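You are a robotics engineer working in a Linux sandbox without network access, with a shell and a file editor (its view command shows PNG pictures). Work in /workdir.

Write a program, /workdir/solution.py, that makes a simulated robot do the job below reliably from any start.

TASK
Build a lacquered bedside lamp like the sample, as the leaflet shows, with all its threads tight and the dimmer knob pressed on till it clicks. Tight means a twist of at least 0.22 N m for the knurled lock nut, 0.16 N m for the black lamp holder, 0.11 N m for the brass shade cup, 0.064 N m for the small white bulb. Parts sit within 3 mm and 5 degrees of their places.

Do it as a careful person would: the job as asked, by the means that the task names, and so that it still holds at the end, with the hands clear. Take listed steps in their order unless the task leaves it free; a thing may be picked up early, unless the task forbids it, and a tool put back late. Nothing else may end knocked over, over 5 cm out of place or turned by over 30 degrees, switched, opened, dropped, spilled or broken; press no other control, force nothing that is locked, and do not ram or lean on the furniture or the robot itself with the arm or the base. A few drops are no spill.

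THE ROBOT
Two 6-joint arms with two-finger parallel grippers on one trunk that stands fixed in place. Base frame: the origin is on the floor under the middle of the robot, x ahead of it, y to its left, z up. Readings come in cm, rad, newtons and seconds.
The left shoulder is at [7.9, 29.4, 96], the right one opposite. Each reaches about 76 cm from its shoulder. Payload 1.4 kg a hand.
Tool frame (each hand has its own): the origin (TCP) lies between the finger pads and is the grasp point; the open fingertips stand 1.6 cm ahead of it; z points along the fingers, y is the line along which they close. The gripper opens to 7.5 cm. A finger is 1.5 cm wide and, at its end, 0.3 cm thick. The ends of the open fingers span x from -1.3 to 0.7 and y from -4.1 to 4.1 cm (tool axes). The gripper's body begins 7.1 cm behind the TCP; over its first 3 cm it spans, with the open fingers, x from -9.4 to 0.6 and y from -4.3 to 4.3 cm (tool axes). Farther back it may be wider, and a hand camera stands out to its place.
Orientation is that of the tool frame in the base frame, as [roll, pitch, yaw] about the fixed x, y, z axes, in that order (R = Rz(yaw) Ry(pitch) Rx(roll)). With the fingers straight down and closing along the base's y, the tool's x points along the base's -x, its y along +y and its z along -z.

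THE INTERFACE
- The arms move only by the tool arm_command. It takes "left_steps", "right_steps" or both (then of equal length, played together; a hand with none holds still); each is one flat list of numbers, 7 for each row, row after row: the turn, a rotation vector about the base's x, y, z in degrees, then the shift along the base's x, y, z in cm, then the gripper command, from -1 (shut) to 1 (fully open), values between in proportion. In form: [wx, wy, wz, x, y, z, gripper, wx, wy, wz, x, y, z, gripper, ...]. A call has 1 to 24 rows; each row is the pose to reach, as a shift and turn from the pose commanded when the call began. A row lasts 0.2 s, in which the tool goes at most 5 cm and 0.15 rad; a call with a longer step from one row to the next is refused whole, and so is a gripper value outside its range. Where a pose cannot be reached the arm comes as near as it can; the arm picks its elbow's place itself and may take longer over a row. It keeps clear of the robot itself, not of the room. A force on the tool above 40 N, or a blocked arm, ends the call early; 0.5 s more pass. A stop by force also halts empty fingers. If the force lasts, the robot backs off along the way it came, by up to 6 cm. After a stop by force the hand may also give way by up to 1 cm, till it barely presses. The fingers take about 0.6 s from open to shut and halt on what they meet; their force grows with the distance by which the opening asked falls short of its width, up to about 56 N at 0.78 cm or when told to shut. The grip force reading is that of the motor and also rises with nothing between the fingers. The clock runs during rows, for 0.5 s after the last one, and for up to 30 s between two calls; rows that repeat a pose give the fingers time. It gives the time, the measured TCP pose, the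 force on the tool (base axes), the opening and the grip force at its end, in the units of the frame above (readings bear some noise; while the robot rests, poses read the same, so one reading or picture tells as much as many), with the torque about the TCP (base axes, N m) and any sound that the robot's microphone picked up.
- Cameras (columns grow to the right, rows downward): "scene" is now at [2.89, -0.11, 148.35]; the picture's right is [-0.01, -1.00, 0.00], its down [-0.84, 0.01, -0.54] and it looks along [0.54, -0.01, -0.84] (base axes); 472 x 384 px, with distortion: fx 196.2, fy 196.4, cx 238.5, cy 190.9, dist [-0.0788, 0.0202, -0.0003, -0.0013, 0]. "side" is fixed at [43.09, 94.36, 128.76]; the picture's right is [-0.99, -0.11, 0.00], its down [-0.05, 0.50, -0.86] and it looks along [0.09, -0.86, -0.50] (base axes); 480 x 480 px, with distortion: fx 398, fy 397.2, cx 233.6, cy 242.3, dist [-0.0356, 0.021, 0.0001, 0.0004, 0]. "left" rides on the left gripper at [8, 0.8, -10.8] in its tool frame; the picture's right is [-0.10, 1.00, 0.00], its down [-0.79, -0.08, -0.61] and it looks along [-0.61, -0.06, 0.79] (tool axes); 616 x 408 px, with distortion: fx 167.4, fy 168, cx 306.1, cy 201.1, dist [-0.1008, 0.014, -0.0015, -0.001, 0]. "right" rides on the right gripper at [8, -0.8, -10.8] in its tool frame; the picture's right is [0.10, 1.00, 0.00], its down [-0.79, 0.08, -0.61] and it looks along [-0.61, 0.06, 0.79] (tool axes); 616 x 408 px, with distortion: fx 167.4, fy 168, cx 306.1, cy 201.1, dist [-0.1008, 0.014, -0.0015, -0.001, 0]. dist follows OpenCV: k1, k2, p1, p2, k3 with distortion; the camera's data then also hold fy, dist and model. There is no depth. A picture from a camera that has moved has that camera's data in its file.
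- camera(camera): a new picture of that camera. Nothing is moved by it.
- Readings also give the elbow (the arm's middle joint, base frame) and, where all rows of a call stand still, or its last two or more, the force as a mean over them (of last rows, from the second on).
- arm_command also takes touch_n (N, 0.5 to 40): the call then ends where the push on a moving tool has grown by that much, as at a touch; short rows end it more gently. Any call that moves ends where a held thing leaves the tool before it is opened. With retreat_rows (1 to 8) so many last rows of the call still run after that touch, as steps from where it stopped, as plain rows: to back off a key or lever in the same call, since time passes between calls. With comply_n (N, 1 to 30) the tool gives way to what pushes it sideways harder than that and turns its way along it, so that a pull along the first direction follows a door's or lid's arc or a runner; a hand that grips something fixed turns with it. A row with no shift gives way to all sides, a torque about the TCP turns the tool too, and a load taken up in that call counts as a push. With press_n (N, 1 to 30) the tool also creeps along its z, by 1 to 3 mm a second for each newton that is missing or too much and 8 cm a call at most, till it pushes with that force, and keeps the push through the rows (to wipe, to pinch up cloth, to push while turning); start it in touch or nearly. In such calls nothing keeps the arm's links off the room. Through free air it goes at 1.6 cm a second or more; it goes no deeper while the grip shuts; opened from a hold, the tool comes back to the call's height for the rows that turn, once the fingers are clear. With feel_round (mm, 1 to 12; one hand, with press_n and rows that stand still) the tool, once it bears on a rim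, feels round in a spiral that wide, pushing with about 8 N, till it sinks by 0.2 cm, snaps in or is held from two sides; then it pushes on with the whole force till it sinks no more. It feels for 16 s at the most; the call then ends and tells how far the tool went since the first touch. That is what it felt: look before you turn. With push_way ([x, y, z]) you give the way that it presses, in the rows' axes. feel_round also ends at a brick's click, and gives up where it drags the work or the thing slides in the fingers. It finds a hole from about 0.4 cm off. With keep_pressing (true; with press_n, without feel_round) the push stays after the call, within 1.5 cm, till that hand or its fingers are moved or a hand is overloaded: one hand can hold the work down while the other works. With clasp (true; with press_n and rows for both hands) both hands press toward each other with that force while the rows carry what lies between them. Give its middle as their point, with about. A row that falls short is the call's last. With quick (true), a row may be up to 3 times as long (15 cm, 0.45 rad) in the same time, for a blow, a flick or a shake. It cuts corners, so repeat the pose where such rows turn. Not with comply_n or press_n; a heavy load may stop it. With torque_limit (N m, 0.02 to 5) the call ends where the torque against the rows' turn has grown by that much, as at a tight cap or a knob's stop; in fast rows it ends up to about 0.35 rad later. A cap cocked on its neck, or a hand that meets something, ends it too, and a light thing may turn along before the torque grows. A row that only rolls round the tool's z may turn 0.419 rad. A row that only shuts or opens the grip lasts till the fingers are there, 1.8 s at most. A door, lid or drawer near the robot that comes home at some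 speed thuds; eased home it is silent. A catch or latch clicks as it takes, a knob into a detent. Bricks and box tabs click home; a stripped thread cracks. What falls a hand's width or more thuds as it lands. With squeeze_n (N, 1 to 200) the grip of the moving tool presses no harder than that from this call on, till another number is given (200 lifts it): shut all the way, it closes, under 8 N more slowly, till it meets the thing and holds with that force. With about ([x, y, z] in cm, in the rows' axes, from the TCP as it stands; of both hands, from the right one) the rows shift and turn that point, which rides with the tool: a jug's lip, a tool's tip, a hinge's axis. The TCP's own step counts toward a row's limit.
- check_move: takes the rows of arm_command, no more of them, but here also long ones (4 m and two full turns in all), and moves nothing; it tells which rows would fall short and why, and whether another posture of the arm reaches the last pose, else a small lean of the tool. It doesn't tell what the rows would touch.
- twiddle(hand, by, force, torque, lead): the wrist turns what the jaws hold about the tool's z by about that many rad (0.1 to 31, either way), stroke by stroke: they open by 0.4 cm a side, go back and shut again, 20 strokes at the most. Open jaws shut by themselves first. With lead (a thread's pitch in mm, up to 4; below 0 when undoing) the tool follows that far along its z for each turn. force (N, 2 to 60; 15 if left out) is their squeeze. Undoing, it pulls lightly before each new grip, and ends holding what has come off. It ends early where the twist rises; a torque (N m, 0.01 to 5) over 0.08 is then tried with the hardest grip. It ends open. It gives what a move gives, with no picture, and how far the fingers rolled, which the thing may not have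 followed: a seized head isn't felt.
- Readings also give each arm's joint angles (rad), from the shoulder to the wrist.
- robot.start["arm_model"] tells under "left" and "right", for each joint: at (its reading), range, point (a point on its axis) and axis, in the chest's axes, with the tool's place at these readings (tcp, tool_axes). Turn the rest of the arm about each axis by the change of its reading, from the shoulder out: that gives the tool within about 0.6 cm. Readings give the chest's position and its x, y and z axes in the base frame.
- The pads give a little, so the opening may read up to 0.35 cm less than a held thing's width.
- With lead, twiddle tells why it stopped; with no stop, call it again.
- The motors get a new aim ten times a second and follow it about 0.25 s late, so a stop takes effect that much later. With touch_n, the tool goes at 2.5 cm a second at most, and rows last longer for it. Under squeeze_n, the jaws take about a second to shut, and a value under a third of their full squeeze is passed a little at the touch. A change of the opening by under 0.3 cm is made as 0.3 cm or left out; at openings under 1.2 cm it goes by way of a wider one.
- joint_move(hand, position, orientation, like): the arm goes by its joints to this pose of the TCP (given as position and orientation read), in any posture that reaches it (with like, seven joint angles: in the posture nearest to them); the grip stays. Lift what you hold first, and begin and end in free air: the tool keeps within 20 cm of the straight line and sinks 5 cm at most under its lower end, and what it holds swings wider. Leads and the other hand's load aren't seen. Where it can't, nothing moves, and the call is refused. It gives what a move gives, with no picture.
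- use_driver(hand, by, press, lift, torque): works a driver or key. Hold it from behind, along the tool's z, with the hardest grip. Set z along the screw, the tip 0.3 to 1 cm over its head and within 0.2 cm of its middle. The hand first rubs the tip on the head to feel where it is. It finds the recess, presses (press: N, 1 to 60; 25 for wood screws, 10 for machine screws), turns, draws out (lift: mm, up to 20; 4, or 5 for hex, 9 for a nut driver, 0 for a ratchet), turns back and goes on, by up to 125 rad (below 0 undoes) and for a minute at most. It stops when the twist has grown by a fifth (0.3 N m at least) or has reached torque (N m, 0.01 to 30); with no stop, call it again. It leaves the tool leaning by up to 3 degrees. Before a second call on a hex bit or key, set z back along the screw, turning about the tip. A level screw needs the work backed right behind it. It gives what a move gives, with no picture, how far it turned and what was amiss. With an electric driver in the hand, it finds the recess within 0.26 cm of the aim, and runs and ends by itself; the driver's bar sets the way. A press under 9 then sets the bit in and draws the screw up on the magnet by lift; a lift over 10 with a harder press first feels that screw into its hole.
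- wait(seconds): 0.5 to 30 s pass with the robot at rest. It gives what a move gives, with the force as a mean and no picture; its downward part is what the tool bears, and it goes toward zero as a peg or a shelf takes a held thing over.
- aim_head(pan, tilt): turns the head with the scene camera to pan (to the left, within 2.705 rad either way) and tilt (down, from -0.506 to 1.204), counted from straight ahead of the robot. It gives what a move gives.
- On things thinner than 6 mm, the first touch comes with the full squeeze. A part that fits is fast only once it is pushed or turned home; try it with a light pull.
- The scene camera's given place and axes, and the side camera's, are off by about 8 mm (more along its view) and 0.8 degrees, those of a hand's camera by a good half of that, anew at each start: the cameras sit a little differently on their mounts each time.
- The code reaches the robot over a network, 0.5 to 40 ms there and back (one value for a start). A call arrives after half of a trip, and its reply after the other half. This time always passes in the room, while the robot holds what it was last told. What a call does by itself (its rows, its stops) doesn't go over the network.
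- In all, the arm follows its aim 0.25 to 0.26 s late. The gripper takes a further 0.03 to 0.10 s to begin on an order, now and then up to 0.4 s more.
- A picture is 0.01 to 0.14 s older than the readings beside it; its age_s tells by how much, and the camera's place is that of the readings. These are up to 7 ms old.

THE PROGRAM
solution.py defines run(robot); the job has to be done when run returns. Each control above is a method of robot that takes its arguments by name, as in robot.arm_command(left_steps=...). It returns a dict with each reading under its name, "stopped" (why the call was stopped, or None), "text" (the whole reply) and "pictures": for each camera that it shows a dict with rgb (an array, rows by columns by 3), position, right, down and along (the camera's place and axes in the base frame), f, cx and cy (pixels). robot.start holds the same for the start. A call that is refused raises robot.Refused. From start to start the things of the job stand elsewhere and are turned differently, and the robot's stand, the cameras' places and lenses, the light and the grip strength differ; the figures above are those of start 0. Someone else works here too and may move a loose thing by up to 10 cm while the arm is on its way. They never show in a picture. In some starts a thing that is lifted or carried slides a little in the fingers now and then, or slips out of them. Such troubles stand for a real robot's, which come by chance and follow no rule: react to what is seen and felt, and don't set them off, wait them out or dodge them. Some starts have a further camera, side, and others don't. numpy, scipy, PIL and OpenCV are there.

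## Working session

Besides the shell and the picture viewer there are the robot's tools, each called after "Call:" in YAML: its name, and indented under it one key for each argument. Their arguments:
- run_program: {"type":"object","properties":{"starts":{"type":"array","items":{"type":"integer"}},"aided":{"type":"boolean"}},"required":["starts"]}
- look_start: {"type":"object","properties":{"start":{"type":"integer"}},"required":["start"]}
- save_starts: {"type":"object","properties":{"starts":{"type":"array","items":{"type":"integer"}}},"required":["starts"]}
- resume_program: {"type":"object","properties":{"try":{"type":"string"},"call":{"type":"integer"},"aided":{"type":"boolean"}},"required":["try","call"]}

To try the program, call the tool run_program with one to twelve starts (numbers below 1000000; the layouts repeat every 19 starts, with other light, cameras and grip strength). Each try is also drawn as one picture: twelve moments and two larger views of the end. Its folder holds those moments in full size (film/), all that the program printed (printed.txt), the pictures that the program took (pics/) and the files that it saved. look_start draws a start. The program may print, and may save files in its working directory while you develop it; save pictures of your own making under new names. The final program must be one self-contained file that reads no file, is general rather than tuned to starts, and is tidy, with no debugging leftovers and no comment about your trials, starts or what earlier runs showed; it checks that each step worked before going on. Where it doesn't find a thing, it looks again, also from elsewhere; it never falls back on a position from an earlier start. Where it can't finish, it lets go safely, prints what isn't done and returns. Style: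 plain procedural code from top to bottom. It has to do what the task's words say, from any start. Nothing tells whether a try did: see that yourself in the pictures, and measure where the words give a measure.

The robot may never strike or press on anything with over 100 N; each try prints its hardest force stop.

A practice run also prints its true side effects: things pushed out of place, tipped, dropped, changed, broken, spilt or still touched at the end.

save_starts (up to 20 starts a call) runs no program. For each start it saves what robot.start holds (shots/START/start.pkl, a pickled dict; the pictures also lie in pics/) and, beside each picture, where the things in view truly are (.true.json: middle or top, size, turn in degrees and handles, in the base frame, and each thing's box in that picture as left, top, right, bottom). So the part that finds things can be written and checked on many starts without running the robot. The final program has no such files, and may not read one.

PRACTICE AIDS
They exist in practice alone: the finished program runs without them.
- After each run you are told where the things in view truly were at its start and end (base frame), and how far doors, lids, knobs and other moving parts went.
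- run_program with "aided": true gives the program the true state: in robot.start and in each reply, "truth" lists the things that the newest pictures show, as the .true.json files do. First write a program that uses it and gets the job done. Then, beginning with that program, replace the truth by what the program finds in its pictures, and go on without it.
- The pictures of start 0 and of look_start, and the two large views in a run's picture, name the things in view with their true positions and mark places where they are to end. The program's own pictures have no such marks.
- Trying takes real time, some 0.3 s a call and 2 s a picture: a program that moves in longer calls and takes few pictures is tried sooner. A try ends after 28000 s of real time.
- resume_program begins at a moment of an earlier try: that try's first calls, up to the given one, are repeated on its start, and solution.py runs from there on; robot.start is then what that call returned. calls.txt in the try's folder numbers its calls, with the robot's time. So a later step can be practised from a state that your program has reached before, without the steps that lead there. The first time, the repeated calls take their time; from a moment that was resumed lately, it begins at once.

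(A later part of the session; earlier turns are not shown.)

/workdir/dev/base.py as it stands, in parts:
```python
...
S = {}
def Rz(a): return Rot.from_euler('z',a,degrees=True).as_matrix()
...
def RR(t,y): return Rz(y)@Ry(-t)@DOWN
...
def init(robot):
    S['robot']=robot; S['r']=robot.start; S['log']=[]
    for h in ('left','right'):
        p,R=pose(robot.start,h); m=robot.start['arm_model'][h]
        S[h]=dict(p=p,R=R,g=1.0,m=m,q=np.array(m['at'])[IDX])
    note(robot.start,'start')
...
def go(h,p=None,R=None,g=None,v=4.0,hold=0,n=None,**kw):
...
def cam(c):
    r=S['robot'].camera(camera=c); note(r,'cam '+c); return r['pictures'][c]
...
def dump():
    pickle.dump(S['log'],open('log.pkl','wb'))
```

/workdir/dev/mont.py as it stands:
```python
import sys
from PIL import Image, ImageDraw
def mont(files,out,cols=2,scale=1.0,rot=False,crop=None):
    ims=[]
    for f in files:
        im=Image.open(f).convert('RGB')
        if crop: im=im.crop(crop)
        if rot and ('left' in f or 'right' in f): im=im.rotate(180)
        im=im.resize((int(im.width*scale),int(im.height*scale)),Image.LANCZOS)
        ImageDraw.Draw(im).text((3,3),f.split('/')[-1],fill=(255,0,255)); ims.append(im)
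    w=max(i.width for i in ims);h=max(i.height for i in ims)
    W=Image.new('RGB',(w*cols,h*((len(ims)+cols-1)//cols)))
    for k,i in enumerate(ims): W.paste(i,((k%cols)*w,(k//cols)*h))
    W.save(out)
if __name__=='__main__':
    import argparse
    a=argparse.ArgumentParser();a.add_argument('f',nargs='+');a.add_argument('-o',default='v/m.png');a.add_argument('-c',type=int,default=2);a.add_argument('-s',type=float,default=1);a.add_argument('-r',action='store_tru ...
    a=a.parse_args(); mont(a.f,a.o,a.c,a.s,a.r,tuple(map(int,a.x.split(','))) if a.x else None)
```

```bash
cd /workdir; cat $(ls -d runs/*|tail -1)/printed.txt | cut -c1-220
```

```text
wait left t 1.6 cmd [34.61 19.4  96.41] err [0.   0.02 0.  ] rot [0. 0. 0.] dq [-0.  0.  1.  1.  0.  0.] F [-0.1, 0.1, -0.3] T [-0.01, 0.0, -0.01] w 7.5 0.0 
null left t 2.3 cmd [34.61 19.4  96.41] err [0.   0.02 0.  ] rot [0. 0. 0.] dq [-0.  0.  1.  1. -1. -1.] F [0.2, 0.1, -0.3] T [0.0, -0.03, -0.01] w 7.5 0.1 
 left t 4.3 cmd [52. 15. 98.] err [-0.9   0.11  0.27] rot [0.23 2.25 1.19] dq [  6.  -9. -23.  67.  15.  26.] F [1.0, -1.8, 2.8] T [0.03, 0.12, 0.09] w 7.5 0.1 
wait left t 5.8 cmd [52. 15. 98.] err [-0.16 -0.1   0.63] rot [0.03 0.01 0.45] dq [  6.  -9. -16.  24.  10.   8.] F [1.5, -1.1, 2.7] T [0.06, 0.13, 0.11] w 7.5 0.1 
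wait left t 7.3 cmd [52. 15. 98.] err [-0.17 -0.08  0.61] rot [0.04 0.07 0.44] dq [  4.  -9. -14.  24.  10.   8.] F [1.4, -0.6, 2.8] T [0.06, 0.15, 0.06] w 7.5 0.1 
wait left t 8.9 cmd [52. 15. 98.] err [-0.17 -0.07  0.58] rot [0.04 0.07 0.44] dq [  4.  -9. -14.  24.  10.   8.] F [1.4, -1.5, 2.4] T [0.04, 0.1, 0.1] w 7.5 0.1 
null left t 9.6 cmd [52. 15. 98.] err [-0.19 -0.07  0.58] rot [0.04 0.07 0.44] dq [  4.  -9. -14.  24.  10.   8.] F [1.6, -0.8, 1.6] T [0.02, 0.11, 0.09] w 7.5 0.0 
null left t 10.4 cmd [52. 15. 98.] err [-0.2  -0.07  0.57] rot [0.04 0.07 0.44] dq [  4.  -9. -14.  24.  10.   8.] F [1.3, -1.9, 2.6] T [0.04, 0.09, 0.09] w 7.5 0.0 
null left t 11.1 cmd [52. 15. 98.] err [-0.2  -0.06  0.56] rot [0.04 0.07 0.44] dq [  4.  -9. -14.  24.  10.   8.] F [2.1, -1.7, 2.2] T [0.03, 0.11, 0.06] w 7.5 0.1 
0 1 q-q0 [  8.  -9. -14.  22.   8.   8.] [51.77, 14.81, 98.56] [1.0, -1.1, 2.1] [0.03, 0.08, 0.1]
0 2 q-q0 [ 10.  -9. -12.  20.  10.   8.] [51.75, 14.69, 98.59] [1.6, 0.2, 2.1] [0.02, 0.08, 0.03]
0 3 q-q0 [ 17.  -9. -12.  18.   8.   8.] [51.66, 14.37, 98.59] [0.9, 0.2, 1.8] [0.04, 0.1, 0.08]
0 4 q-q0 [ 25.  -9. -12.  17.   8.   8.] [51.52, 13.94, 98.59] [1.6, -0.6, 2.4] [0.02, 0.08, 0.05]
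0 5 q-q0 [ 32.  -9. -10.  15.   8.   8.] [51.44, 13.59, 98.6] [1.1, 0.2, 2.7] [0.07, 0.09, 0.07]
0 6 q-q0 [ 41.  -9. -10.  13.   8.   8.] [51.33, 13.2, 98.61] [1.7, -0.7, 1.9] [0.05, 0.09, 0.05]
0 5 q-q0 [ 39.  -9. -10.  13.   8.   8.] [51.37, 13.31, 98.61] [0.6, 0.8, 0.8] [0.01, 0.04, 0.07]
0 4 q-q0 [ 36.  -9. -12.  13.   3.   6.] [51.41, 13.42, 98.59] [-0.1, 0.0, 1.6] [0.03, 0.06, 0.1]
0 3 q-q0 [31. -9. -9. 11.  3.  6.] [51.47, 13.62, 98.54] [2.6, -1.6, 2.1] [0.03, 0.12, 0.04]
0 2 q-q0 [22. -9. -9. 11.  3.  6.] [51.62, 14.02, 98.5] [1.9, -2.0, 2.3] [0.01, 0.12, 0.08]
0 1 q-q0 [11. -7. -9. 11.  3.  6.] [51.75, 14.51, 98.5] [1.8, -1.3, 2.3] [0.02, 0.06, 0.09]
0 0 q-q0 [ 6. -7. -9. 11.  3.  6.] [51.86, 14.79, 98.5] [1.7, -1.5, 2.2] [0.0, 0.11, 0.08]
0 -1 q-q0 [-3. -7. -9. 11.  3.  6.] [52.0, 15.19, 98.47] [2.9, -1.3, 1.8] [0.02, 0.17, 0.08]
0 -2 q-q0 [-11.  -7.  -9.  11.   3.   6.] [52.11, 15.55, 98.46] [0.9, -1.6, 2.4] [0.03, 0.09, 0.08]
0 -3 q-q0 [-20.  -7.  -9.  11.   3.   6.] [52.24, 15.97, 98.47] [1.7, -1.1, 1.4] [0.01, 0.09, 0.05]
0 -4 q-q0 [-27.  -7.  -9.  11.   4.   6.] [52.32, 16.28, 98.43] [1.7, -0.1, 1.6] [-0.01, 0.07, 0.1]
0 -5 q-q0 [-36.  -7.  -7.  11.   4.   6.] [52.43, 16.7, 98.42] [1.5, -1.5, 1.5] [0.0, 0.07, 0.07]
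0 -6 q-q0 [-43.  -7.  -7.  11.   4.   6.] [52.54, 17.04, 98.42] [0.4, -0.9, 1.8] [0.03, 0.11, 0.02]
0 -5 q-q0 [-41.  -7.  -7.  11.   4.   8.] [52.49, 16.93, 98.41] [1.1, -0.1, 2.1] [0.0, 0.11, 0.01]
0 -4 q-q0 [-37.  -7.  -7.  11.   4.   6.] [52.45, 16.79, 98.42] [0.0, 0.0, 1.0] [0.03, 0.09, 0.06]
0 -3 q-q0 [-32.  -7.  -7.  11.   4.   6.] [52.39, 16.57, 98.42] [0.2, 0.2, 1.5] [0.02, 0.06, 0.08]
0 -2 q-q0 [-24.  -7.  -7.  11.   4.   6.] [52.24, 16.12, 98.4] [1.3, 0.2, 0.8] [0.04, 0.04, 0.03]
0 -1 q-q0 [-15.  -7.  -7.  11.   3.   6.] [52.13, 15.75, 98.39] [0.0, 1.0, 1.1] [-0.01, 0.09, 0.04]
0 0 q-q0 [-8. -7. -7. 11.  3.  6.] [52.02, 15.41, 98.4] [0.7, 0.3, 2.2] [0.04, 0.1, 0.03]
1 1 q-q0 [-4. -7. -7. 11.  4.  6.] [51.99, 15.29, 98.38] [-0.3, 0.9, 1.0] [-0.03, 0.09, 0.04]
1 2 q-q0 [-4. -5. -7. 11.  4.  6.] [51.99, 15.26, 98.33] [-0.3, 0.4, 1.2] [-0.01, 0.08, 0.04]
1 3 q-q0 [-4.  5. -7. 13.  4.  6.] [52.01, 15.27, 97.85] [-1.7, 0.6, 2.0] [0.0, 0.04, 0.02]
1 4 q-q0 [-4. 14. -7. 13.  3.  6.] [52.02, 15.25, 97.46] [-1.0, 1.5, 2.1] [0.0, 0.07, 0.08]
1 5 q-q0 [-4. 23. -7. 13.  4.  6.] [52.01, 15.25, 97.07] [0.3, 1.1, 1.7] [-0.03, 0.07, 0.07]
1 6 q-q0 [-4. 31. -9. 13.  4.  6.] [52.01, 15.21, 96.69] [-1.9, 1.3, 1.2] [0.03, 0.09, 0.07]
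1 5 q-q0 [-4. 30. -7. 13.  4.  6.] [52.01, 15.22, 96.68] [1.5, -0.7, 2.6] [0.01, 0.09, 0.02]
1 4 q-q0 [-4. 30. -7. 13.  4.  6.] [52.01, 15.23, 96.68] [0.9, 0.8, 1.1] [0.01, 0.05, 0.02]
1 3 q-q0 [-4. 30. -7. 13.  4.  6.] [52.01, 15.22, 96.69] [1.7, 0.7, 0.6] [0.03, 0.01, 0.03]
1 2 q-q0 [-4. 30. -7. 13.  4.  6.] [52.0, 15.22, 96.71] [1.7, 0.2, -0.5] [-0.02, 0.0, 0.01]
1 1 q-q0 [-4. 28. -5. 11.  3.  6.] [52.0, 15.21, 96.72] [5.1, -0.7, 0.1] [0.03, 0.06, 0.11]
1 0 q-q0 [-4. 21. -5. 11.  4.  6.] [52.0, 15.24, 97.01] [4.9, -1.0, 1.4] [0.01, 0.09, 0.01]
1 -1 q-q0 [-4. 14. -5. 11.  4.  6.] [51.98, 15.23, 97.4] [4.6, -0.8, -0.2] [0.02, 0.06, 0.03]
1 -2 q-q0 [-4.  7. -3. 10.  3.  6.] [51.96, 15.23, 97.72] [4.4, -0.6, 0.0] [-0.01, 0.03, 0.05]
1 -3 q-q0 [-4. -4. -3. 10.  3.  6.] [51.96, 15.27, 98.12] [5.2, -1.9, -0.1] [0.01, 0.07, 0.03]
1 -4 q-q0 [ -4. -10.  -3.  10.   3.   6.] [51.93, 15.26, 98.43] [4.2, -2.0, 0.7] [0.0, 0.09, 0.03]
1 -5 q-q0 [ -4. -17.  -3.  10.   3.   6.] [51.9, 15.25, 98.79] [5.4, -0.1, 0.9] [0.0, 0.08, 0.05]
1 -6 q-q0 [ -4. -24.  -2.   8.   3.   6.] [51.9, 15.24, 99.07] [4.2, -0.8, -0.9] [0.01, 0.05, 0.06]
1 -5 q-q0 [ -4. -26.  -2.   8.   3.   6.] [51.89, 15.27, 99.17] [5.2, -1.6, 1.3] [-0.01, 0.08, 0.0]
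1 -4 q-q0 [ -4. -26.  -2.  10.   4.   6.] [51.89, 15.26, 99.16] [2.8, -1.2, 1.7] [-0.02, 0.06, 0.0]
1 -3 q-q0 [ -3. -24.  -3.  10.   4.   6.] [51.89, 15.25, 99.15] [0.8, 0.4, 0.9] [0.0, 0.03, 0.03]
1 -2 q-q0 [ -4. -24.  -3.  10.   3.   6.] [51.9, 15.26, 99.13] [-0.5, 0.3, 1.0] [0.04, 0.03, 0.06]
1 -1 q-q0 [ -3. -24.  -3.  10.   4.   6.] [51.9, 15.25, 99.12] [-1.1, 1.3, -0.6] [-0.01, 0.03, 0.02]
1 0 q-q0 [ -3. -17.  -5.  11.   4.   6.] [51.92, 15.23, 98.76] [-2.2, 0.5, 1.2] [0.0, 0.02, 0.02]
2 1 q-q0 [ -3. -16.  -3.  11.   4.   6.] [51.91, 15.22, 98.71] [0.3, 0.0, 1.7] [0.0, 0.06, 0.0]
2 2 q-q0 [ -3. -16.   7.  10.   4.   6.] [51.64, 15.3, 98.28] [1.4, -0.6, 3.0] [0.01, 0.04, -0.01]
2 3 q-q0 [ -3. -16.  11.  10.   4.   6.] [51.6, 15.31, 98.13] [0.6, -0.6, 2.7] [0.01, 0.06, 0.04]
2 4 q-q0 [ -3. -16.  18.  11.   4.   6.] [51.42, 15.37, 97.85] [0.3, -0.1, 1.4] [0.03, 0.03, 0.0]
2 5 q-q0 [ -3. -14.  25.  11.   4.   6.] [51.28, 15.4, 97.61] [1.0, -0.3, 1.8] [-0.02, 0.04, 0.04]
2 6 q-q0 [ -3. -14.  30.  11.   4.   6.] [51.16, 15.42, 97.36] [1.3, 0.2, 3.2] [0.01, 0.02, 0.05]
2 5 q-q0 [ -3. -14.  31.  11.   4.   6.] [51.12, 15.44, 97.3] [-0.7, 0.0, 2.3] [0.02, 0.07, 0.03]
2 4 q-q0 [ -3. -14.  31.  11.   3.   6.] [51.13, 15.46, 97.28] [-3.9, 1.1, 0.4] [0.03, 0.02, 0.05]
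2 3 q-q0 [ -3. -12.  31.  10.   3.   6.] [51.12, 15.43, 97.22] [-3.1, 1.7, -0.9] [-0.01, 0.07, 0.06]
2 2 q-q0 [ -3. -12.  30.  11.   4.   6.] [51.13, 15.43, 97.24] [-4.8, 1.6, -3.0] [-0.01, 0.03, 0.04]
2 1 q-q0 [ -3. -12.  26.  11.   4.   6.] [51.22, 15.4, 97.41] [-5.5, 2.1, -2.0] [0.02, 0.0, 0.05]
2 0 q-q0 [ -3. -12.  18.  11.   3.   6.] [51.43, 15.33, 97.74] [-6.2, 1.9, -2.4] [0.02, 0.04, 0.02]
2 -1 q-q0 [ -3. -12.  11.  10.   3.   6.] [51.61, 15.31, 98.01] [-4.8, 0.7, -1.2] [0.01, 0.07, 0.01]
2 -2 q-q0 [ -3. -12.  -0.  11.   3.   6.] [51.8, 15.24, 98.34] [-5.6, 1.6, -2.0] [0.03, 0.06, -0.01]
2 -3 q-q0 [ -3. -12. -10.  11.   4.   6.] [52.04, 15.11, 98.78] [-5.0, 1.4, -2.6] [-0.03, -0.02, 0.0]
2 -4 q-q0 [ -3. -12. -14.  11.   4.   6.] [52.14, 15.11, 98.92] [-6.3, 1.4, -1.3] [0.01, 0.02, -0.01]
2 -5 q-q0 [ -3. -12. -16.  10.   3.   6.] [52.17, 15.09, 99.01] [-3.6, 1.7, -2.1] [0.06, 0.11, 0.02]
2 -6 q-q0 [ -3. -10. -33.  10.   3.   6.] [52.52, 14.98, 99.67] [-5.2, 1.9, -2.3] [0.02, 0.02, 0.06]
2 -5 q-q0 [ -3. -12. -35.  10.   3.   6.] [52.56, 14.94, 99.74] [-0.5, -0.1, 0.2] [0.02, 0.06, 0.03]
2 -4 q-q0 [ -3. -12. -35.  10.   3.   6.] [52.56, 14.95, 99.73] [0.5, -0.5, 2.2] [0.01, 0.09, 0.01]
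2 -3 q-q0 [ -3. -12. -35.  10.   4.   6.] [52.55, 14.94, 99.72] [-0.4, 0.8, 1.3] [-0.03, 0.05, -0.03]
2 -2 q-q0 [ -3. -12. -33.  10.   3.   6.] [52.54, 14.94, 99.7] [0.9, 0.2, 2.6] [-0.02, 0.05, 0.0]
2 -1 q-q0 [ -1. -10. -26.  10.   3.   6.] [52.37, 15.0, 99.41] [0.8, -0.6, 2.9] [0.01, -0.01, 0.03]
2 0 q-q0 [ -3. -10. -14.  10.   3.   6.] [52.13, 15.09, 98.91] [0.5, 0.0, 1.2] [0.0, 0.05, 0.02]
3 1 q-q0 [ -3. -12. -12.  10.   3.   6.] [52.07, 15.1, 98.83] [1.3, -0.3, 2.4] [-0.01, -0.03, 0.04]
3 2 q-q0 [ -1. -10. -12.  15.   4.   5.] [51.98, 15.13, 98.76] [-0.4, 1.1, 0.7] [-0.04, -0.04, 0.02]
3 3 q-q0 [ -1. -10. -12.  24.   4.   5.] [51.81, 15.17, 98.63] [1.5, 0.4, 2.1] [-0.06, -0.05, 0.03]
3 4 q-q0 [ -3. -10. -12.  41.   3.   5.] [51.47, 15.3, 98.38] [1.4, 0.2, 1.9] [-0.05, -0.08, 0.05]
3 5 q-q0 [ -1. -10. -12.  57.   3.   5.] [51.18, 15.36, 98.17] [0.4, 0.6, 1.3] [-0.03, -0.08, 0.05]
3 6 q-q0 [ -3. -10. -10.  72.   3.   5.] [50.84, 15.49, 97.94] [3.1, -0.2, 2.6] [-0.09, -0.07, 0.03]
3 5 q-q0 [ -3. -10. -10.  72.   3.   5.] [50.81, 15.51, 97.9] [-1.1, -0.1, 2.2] [-0.04, -0.09, 0.05]
3 4 q-q0 [ -3. -10. -10.  72.   3.   5.] [50.83, 15.52, 97.9] [0.5, -0.2, 2.2] [0.04, 0.05, 0.05]
3 3 q-q0 [ -3. -10. -10.  72.   3.   5.] [50.83, 15.52, 97.9] [-0.4, 0.2, 1.6] [0.03, 0.12, 0.06]
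3 2 q-q0 [ -1. -10. -10.  58.   4.   5.] [51.06, 15.4, 98.05] [-1.6, 1.0, 0.3] [0.01, 0.11, 0.01]
3 1 q-q0 [ -1. -10. -10.  45.   4.   5.] [51.36, 15.3, 98.25] [-1.3, 0.0, 0.5] [0.01, 0.11, 0.02]
3 0 q-q0 [ -1. -10. -10.  32.   4.   5.] [51.6, 15.23, 98.39] [-1.3, 0.9, 1.1] [0.04, 0.08, 0.0]
3 -1 q-q0 [ -1. -10.  -9.  10.   4.   6.] [52.01, 15.09, 98.68] [-0.5, 1.3, 2.6] [0.01, 0.11, -0.01]
3 -2 q-q0 [ -1. -10.  -9.  -6.   3.   6.] [52.33, 14.97, 98.92] [-0.3, -0.2, 0.9] [-0.01, 0.12, 0.02]
3 -3 q-q0 [ -1. -10.  -9. -20.   3.   6.] [52.59, 14.89, 99.11] [0.7, 0.3, 1.8] [-0.01, 0.13, 0.04]
3 -4 q-q0 [ -1. -10.  -9. -32.   3.   6.] [52.8, 14.82, 99.31] [-1.1, 1.7, 1.1] [0.02, 0.09, 0.04]
3 -5 q-q0 [ -1. -10.  -9. -55.   3.   6.] [53.2, 14.73, 99.63] [0.4, -0.9, 1.7] [0.02, 0.14, 0.06]
3 -6 q-q0 [ -1. -10.  -9. -67.   3.   6.] [53.43, 14.63, 99.79] [-0.4, 0.6, 0.5] [-0.01, 0.15, 0.04]
3 -5 q-q0 [ -1. -10.  -9. -72.   3.   6.] [53.53, 14.61, 99.87] [-0.6, 0.2, 0.7] [-0.03, 0.05, 0.03]
3 -4 q-q0 [ -3. -10.  -9. -71.   3.   6.] [53.52, 14.64, 99.85] [-1.0, 0.8, 0.0] [-0.06, -0.05, 0.04]
3 -3 q-q0 [ -1. -10.  -9. -71.   3.   6.] [53.5, 14.61, 99.84] [-0.5, 0.5, 1.3] [-0.07, -0.08, 0.07]
3 -2 q-q0 [ -3. -10.  -9. -57.   3.   6.] [53.22, 14.72, 99.6] [-0.3, -0.3, 0.7] [-0.04, -0.12, 0.03]
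3 -1 q-q0 [ -1. -10.  -9. -39.   3.   6.] [52.91, 14.81, 99.33] [-0.6, 0.0, 0.5] [-0.02, -0.07, -0.01]
3 0 q-q0 [ -1. -10.  -9. -22.   3.   5.] [52.6, 14.88, 99.08] [0.4, 0.0, 0.4] [-0.05, -0.08, 0.04]
4 1 q-q0 [ -3. -10.  -7. -17.   4.   5.] [52.51, 14.99, 98.98] [1.3, -0.7, 2.4] [-0.06, -0.04, 0.02]
4 2 q-q0 [ -3. -10.  -7. -17.  13.   5.] [52.56, 15.14, 98.98] [0.2, -1.1, 0.6] [-0.04, -0.07, -0.05]
4 3 q-q0 [ -1. -10.  -7. -17.  32.   5.] [52.65, 15.4, 98.95] [-0.3, 0.2, 0.1] [-0.07, -0.08, -0.02]
4 4 q-q0 [ -1.  -9.  -9. -13.  51.   5.] [52.66, 15.74, 98.94] [-1.3, 0.9, -1.4] [-0.11, -0.08, -0.06]
4 5 q-q0 [ -3.  -9.  -9. -13.  58.   5.] [52.72, 15.91, 98.93] [-1.7, 0.7, -0.2] [-0.09, -0.06, -0.04]
4 6 q-q0 [ -1. -10.  -7. -13.  83.   5.] [52.78, 16.19, 98.91] [0.8, 0.9, 0.8] [-0.07, 0.0, -0.03]
4 5 q-q0 [ -1.  -9.  -7. -13.  83.   5.] [52.79, 16.24, 98.9] [-0.5, -0.2, 1.1] [-0.05, -0.05, 0.03]
4 4 q-q0 [ -1. -10.  -7. -13.  79.   5.] [52.76, 16.15, 98.89] [1.5, -0.5, 2.2] [0.01, -0.02, 0.05]
4 3 q-q0 [ -1.  -9.  -7. -11.  62.   5.] [52.69, 15.91, 98.88] [-1.3, 0.6, 0.1] [-0.01, -0.1, 0.09]
4 2 q-q0 [ -3.  -9.  -7. -11.  43.   5.] [52.59, 15.62, 98.85] [-1.9, 0.0, 0.0] [0.0, -0.09, 0.06]
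4 1 q-q0 [ -1.  -9.  -7. -13.  34.   5.] [52.52, 15.4, 98.84] [1.8, -0.7, 1.4] [-0.01, 0.01, 0.08]
4 0 q-q0 [ -1.  -9.  -7. -11.  15.   5.] [52.42, 15.16, 98.85] [0.3, 0.4, 1.5] [0.0, -0.08, 0.05]
4 -1 q-q0 [ -1.  -9.  -5. -13.  -6.   5.] [52.31, 14.84, 98.82] [1.3, -0.9, 2.4] [0.02, -0.02, 0.08]
4 -2 q-q0 [ -1.  -9.  -5. -13. -22.   5.] [52.24, 14.59, 98.8] [1.4, -0.3, 1.6] [0.02, -0.06, 0.06]
4 -3 q-q0 [ -1.  -9.  -5. -11. -38.   5.] [52.15, 14.36, 98.82] [0.1, -0.3, 1.1] [0.01, -0.02, 0.06]
4 -4 q-q0 [ -1.  -9.  -5. -11. -53.   5.] [52.05, 14.13, 98.82] [0.7, -0.4, 1.4] [0.03, -0.01, 0.07]
4 -5 q-q0 [ -3.  -9.  -5. -11. -69.   5.] [51.97, 13.91, 98.82] [-0.2, 0.1, 1.1] [-0.02, -0.06, 0.07]
4 -6 q-q0 [ -3.  -9.  -5. -11. -86.   5.] [51.84, 13.61, 98.83] [-0.3, -0.5, 1.4] [0.01, -0.05, 0.09]
4 -5 q-q0 [ -1.  -9.  -5. -11. -85.   5.] [51.82, 13.57, 98.82] [0.0, -0.1, 1.1] [-0.04, 0.01, -0.02]
4 -4 q-q0 [ -1.  -9.  -5. -11. -76.   5.] [51.87, 13.71, 98.81] [-0.3, 0.1, 1.8] [-0.07, -0.01, 0.02]
4 -3 q-q0 [ -1.  -9.  -5. -11. -65.   5.] [51.97, 13.93, 98.8] [-0.3, 0.6, 1.0] [-0.09, -0.03, 0.0]
4 -2 q-q0 [ -1.  -9.  -5. -11. -48.   5.] [52.06, 14.17, 98.76] [-0.5, 0.6, 0.5] [-0.08, -0.04, 0.0]
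4 -1 q-q0 [ -1.  -9.  -5. -11. -34.   5.] [52.14, 14.4, 98.75] [0.0, 0.2, 1.1] [-0.09, -0.05, -0.04]
4 0 q-q0 [ -1.  -9.  -5. -11. -17.   5.] [52.24, 14.71, 98.73] [0.0, -0.1, 1.6] [-0.07, -0.04, 0.0]
5 1 q-q0 [ -1.  -9.  -5. -11. -10.   6.] [52.25, 14.76, 98.72] [-0.4, 0.1, 1.4] [-0.01, -0.05, -0.09]
5 2 q-q0 [ -1.  -9.  -5. -11. -10.  12.] [52.25, 14.74, 98.71] [-0.2, 0.2, 1.2] [-0.02, -0.11, -0.03]
5 3 q-q0 [ -1.  -9.  -5. -11. -10.  31.] [52.23, 14.69, 98.71] [-0.5, 1.5, 0.5] [-0.01, -0.04, -0.06]
5 4 q-q0 [ -3.  -9.  -5. -11. -10.  48.] [52.2, 14.63, 98.73] [0.2, 0.3, 0.4] [0.0, -0.06, -0.08]
5 5 q-q0 [ -3.  -9.  -5. -11. -10.  67.] [52.18, 14.54, 98.72] [-0.1, 0.1, 0.6] [-0.03, -0.04, -0.07]
5 6 q-q0 [ -1.  -9.  -5. -11. -10.  85.] [52.14, 14.47, 98.74] [-0.5, 1.1, 1.1] [0.01, -0.06, -0.08]
5 5 q-q0 [ -1.  -9.  -3. -11. -10.  83.] [52.13, 14.43, 98.73] [-0.1, -0.5, 0.6] [-0.09, -0.04, -0.02]
5 4 q-q0 [ -1.  -9.  -3. -11. -10.  76.] [52.14, 14.47, 98.72] [-0.9, 0.4, 1.0] [-0.1, -0.07, 0.0]
5 3 q-q0 [ -1.  -9.  -5. -11. -10.  66.] [52.17, 14.56, 98.68] [-2.1, -0.3, 0.1] [-0.09, -0.08, -0.01]
5 2 q-q0 [ -1.  -7.  -5. -10. -10.  43.] [52.17, 14.63, 98.67] [-2.6, 0.5, -0.2] [-0.07, -0.02, 0.02]
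5 1 q-q0 [ -1.  -7.  -5. -10. -10.  34.] [52.19, 14.67, 98.67] [-2.5, -0.6, -0.3] [-0.07, -0.06, 0.01]
5 0 q-q0 [ -1.  -9.  -3. -11. -10.  12.] [52.21, 14.73, 98.68] [0.8, 0.1, 1.4] [-0.04, -0.01, -0.02]
5 -1 q-q0 [ -1.  -7.  -5. -10. -10.   1.] [52.23, 14.81, 98.65] [-2.5, 1.0, -0.2] [-0.09, -0.05, 0.02]
5 -2 q-q0 [ -1.  -7.  -3. -10. -10. -18.] [52.26, 14.86, 98.65] [0.7, -0.6, 0.7] [-0.08, 0.01, -0.02]
5 -3 q-q0 [ -1.  -7.  -5. -10. -10. -30.] [52.28, 14.93, 98.65] [-1.5, 0.7, -1.0] [-0.11, -0.06, 0.03]
5 -4 q-q0 [ -1.  -7.  -3. -10. -10. -51.] [52.29, 14.99, 98.64] [0.4, -0.1, 0.5] [-0.09, 0.0, -0.02]
5 -5 q-q0 [ -1.  -7.  -3. -10. -10. -62.] [52.34, 15.07, 98.64] [-2.2, 0.7, -0.2] [-0.07, -0.02, 0.01]
5 -6 q-q0 [ -1.  -7.  -3. -10. -10. -84.] [52.36, 15.15, 98.64] [0.1, 0.1, 1.0] [-0.1, 0.0, 0.0]
5 -5 q-q0 [ -1.  -7.  -3. -10. -10. -84.] [52.36, 15.17, 98.64] [0.8, 0.3, 0.8] [-0.04, -0.01, -0.06]
5 -4 q-q0 [ -1.  -7.  -5. -10. -10. -81.] [52.36, 15.16, 98.63] [-2.6, 1.3, -0.5] [0.01, -0.1, -0.02]
5 -3 q-q0 [ -1.  -7.  -3. -10. -10. -64.] [52.33, 15.11, 98.62] [-0.6, 0.7, 1.0] [0.02, -0.07, -0.11]
5 -2 q-q0 [ -3.  -7.  -3. -10. -10. -48.] [52.31, 15.05, 98.62] [-0.9, 0.5, 0.1] [-0.02, -0.08, -0.08]
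5 -1 q-q0 [ -3.  -7.  -3. -10. -11. -34.] [52.3, 15.03, 98.61] [-0.5, -0.5, 0.5] [0.06, -0.08, -0.05]
5 0 q-q0 [ -1.  -7.  -3. -10. -10. -16.] [52.22, 14.89, 98.6] [-0.7, 0.8, 0.9] [-0.03, -0.04, -0.07]
```

```bash
cd /workdir; cat dev/base.py > solution.py; cat >> solution.py <<'E'
def run(robot):
    init(robot)
    rng=np.random.default_rng(1)
    for h,s in (('left',1),('right',-1)):
        go(h,[30,45*s,98],RR(5,20*s))
    robot.aim_head(pan=0,tilt=1.0); cam('scene')
    for h,s in (('left',1),('right',-1)):
        n=0
        while n<26:
            p=np.array([rng.uniform(36,66 if s>0 else 56),rng.uniform(22,46) if s>0 else rng.uniform(-33,-14),rng.uniform(80 if s>0 else 86,98)])
            t=rng.uniform(0,50); az=np.degrees(np.arctan2(p[1]-30*s,p[0]-6))
            R=RR(t,az+rng.uniform(-25,25))@Rz(rng.uniform(-15,15))
            if (p+R@[8,0,-10.8])[2]<(81 if s>0 else 87): continue
            try: go(h,p,R,hold=4,g=[1,0,-0.5,0.5][n%4])
            except AssertionError: continue
            cam(h); n+=1
            if n%9==0: cam('side'); cam('scene')
        go(h,[S[h]['p'][0],S[h]['p'][1],94],RR(45,0)); go(h,[30,45*s,98],RR(5,20*s))
    dump()
E
```

```text
(no output)
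```

Call:
run_program:
  starts: [0]

```text
start 0: the program ran to its end; ended at 136 s after 120 calls; force stops 0; side effects: none; picture: runs/004_start0/film.png
truly, at the start (base frame, cm): red cone middle [37.6, 9.6, 74.9], turned 43.0 degrees; yellow disc middle [44.5, 44.5, 74.4], turned -46.0 degrees; green bead middle [68.5, 36.2, 74.9], turned -47.0 degrees; brass spacer middle [56.9, 34.2, 74.4], turned 66.0 degrees; black vase middle [54.0, 25.7, 75.6], turned -28.0 degrees; brass spacer middle [52.7, 41.0, 74.4], turned 56.0 degrees; red bead middle [44.0, 21.2, 74.9], turned -10.0 degrees; yellow disc middle [40.2, 31.5, 74.4], turned -21.0 degrees; blue bead middle [66.5, 44.6, 74.9], turned -105.0 degrees; green neck middle [68.5, 10.5, 74.7], turned 16.0 degrees; amber lamp shade middle [55.9, -27.6, 77.9], turned -107.0 degrees; black shade crown middle [59.2, -13.8, 75.0], turned 63.0 degrees; knurled lock nut middle [43.4, -3.7, 74.4], turned 81.0 degrees; black lamp holder middle [52.7, -37.5, 75.7], turned 28.0 degrees; brass shade cup middle [67.4, -3.2, 74.7], turned -7.0 degrees; small white bulb middle [44.3, -37.1, 75.3], turned -118.0 degrees
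truly, at the end (base frame, cm): red cone middle [37.6, 9.6, 74.9], turned 43.0 degrees; yellow disc middle [44.5, 44.5, 74.4], turned -46.0 degrees; green bead middle [68.5, 36.2, 74.9], turned -47.0 degrees; brass spacer middle [56.9, 34.2, 74.4], turned 66.0 degrees; black vase middle [54.0, 25.7, 75.6], turned -28.0 degrees; brass spacer middle [52.7, 41.0, 74.4], turned 56.0 degrees; red bead middle [44.0, 21.2, 74.9], turned -10.0 degrees; yellow disc middle [40.2, 31.5, 74.4], turned -21.0 degrees; blue bead middle [66.5, 44.6, 74.9], turned -105.0 degrees; green neck middle [68.5, 10.5, 74.7], turned 16.0 degrees; amber lamp shade middle [55.9, -27.6, 77.9], turned -107.0 degrees; black shade crown middle [59.2, -13.8, 75.0], turned 63.0 degrees; knurled lock nut middle [43.4, -3.7, 74.4], turned 81.0 degrees; black lamp holder middle [52.7, -37.5, 75.7], turned 28.0 degrees; brass shade cup middle [67.4, -3.2, 74.7], turned -7.0 degrees; small white bulb middle [44.3, -37.1, 75.3], turned -118.0 degrees
```

```bash
cd /workdir; D=$(ls -d runs/*|tail -1); ls $D/pics | grep png | tr '\n' ' '; python3 dev/mont.py -r -c 4 -s 0.7 $(ls $D/pics/*left.png | sed -n 2,13p) $(ls $D/pics/*right.png | sed -n 2,9p)
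```

```text
000_left.png 000_right.png 000_scene.png 000_side.png 004_scene.png 006_left.png 008_left.png 011_left.png 013_left.png 016_left.png 018_left.png 020_left.png 023_left.png 025_left.png 026_side.png 027_scene.png 029_left.png 031_left.png 034_left.png 036_left.png 039_left.png 041_left.png 044_left.png 046_left.png 048_left.png 049_side.png 050_scene.png 052_left.png 054_left.png 057_left.png 059_left.png 062_left.png 064_left.png 066_left.png 069_left.png 074_right.png 076_right.png 078_right.png 081_right.png 083_right.png 085_right.png 088_right.png 090_right.png 092_right.png 093_side.png 094_scene.png 096_right.png 098_right.png 101_right.png 103_right.png 105_right.png 108_right.png 110_right.png 112_right.png 115_right.png 116_side.png 117_scene.png 119_right.png 121_right.png 124_right.png 126_right.png 128_right.png 131_right.png 133_right.png 135_right.png 
```

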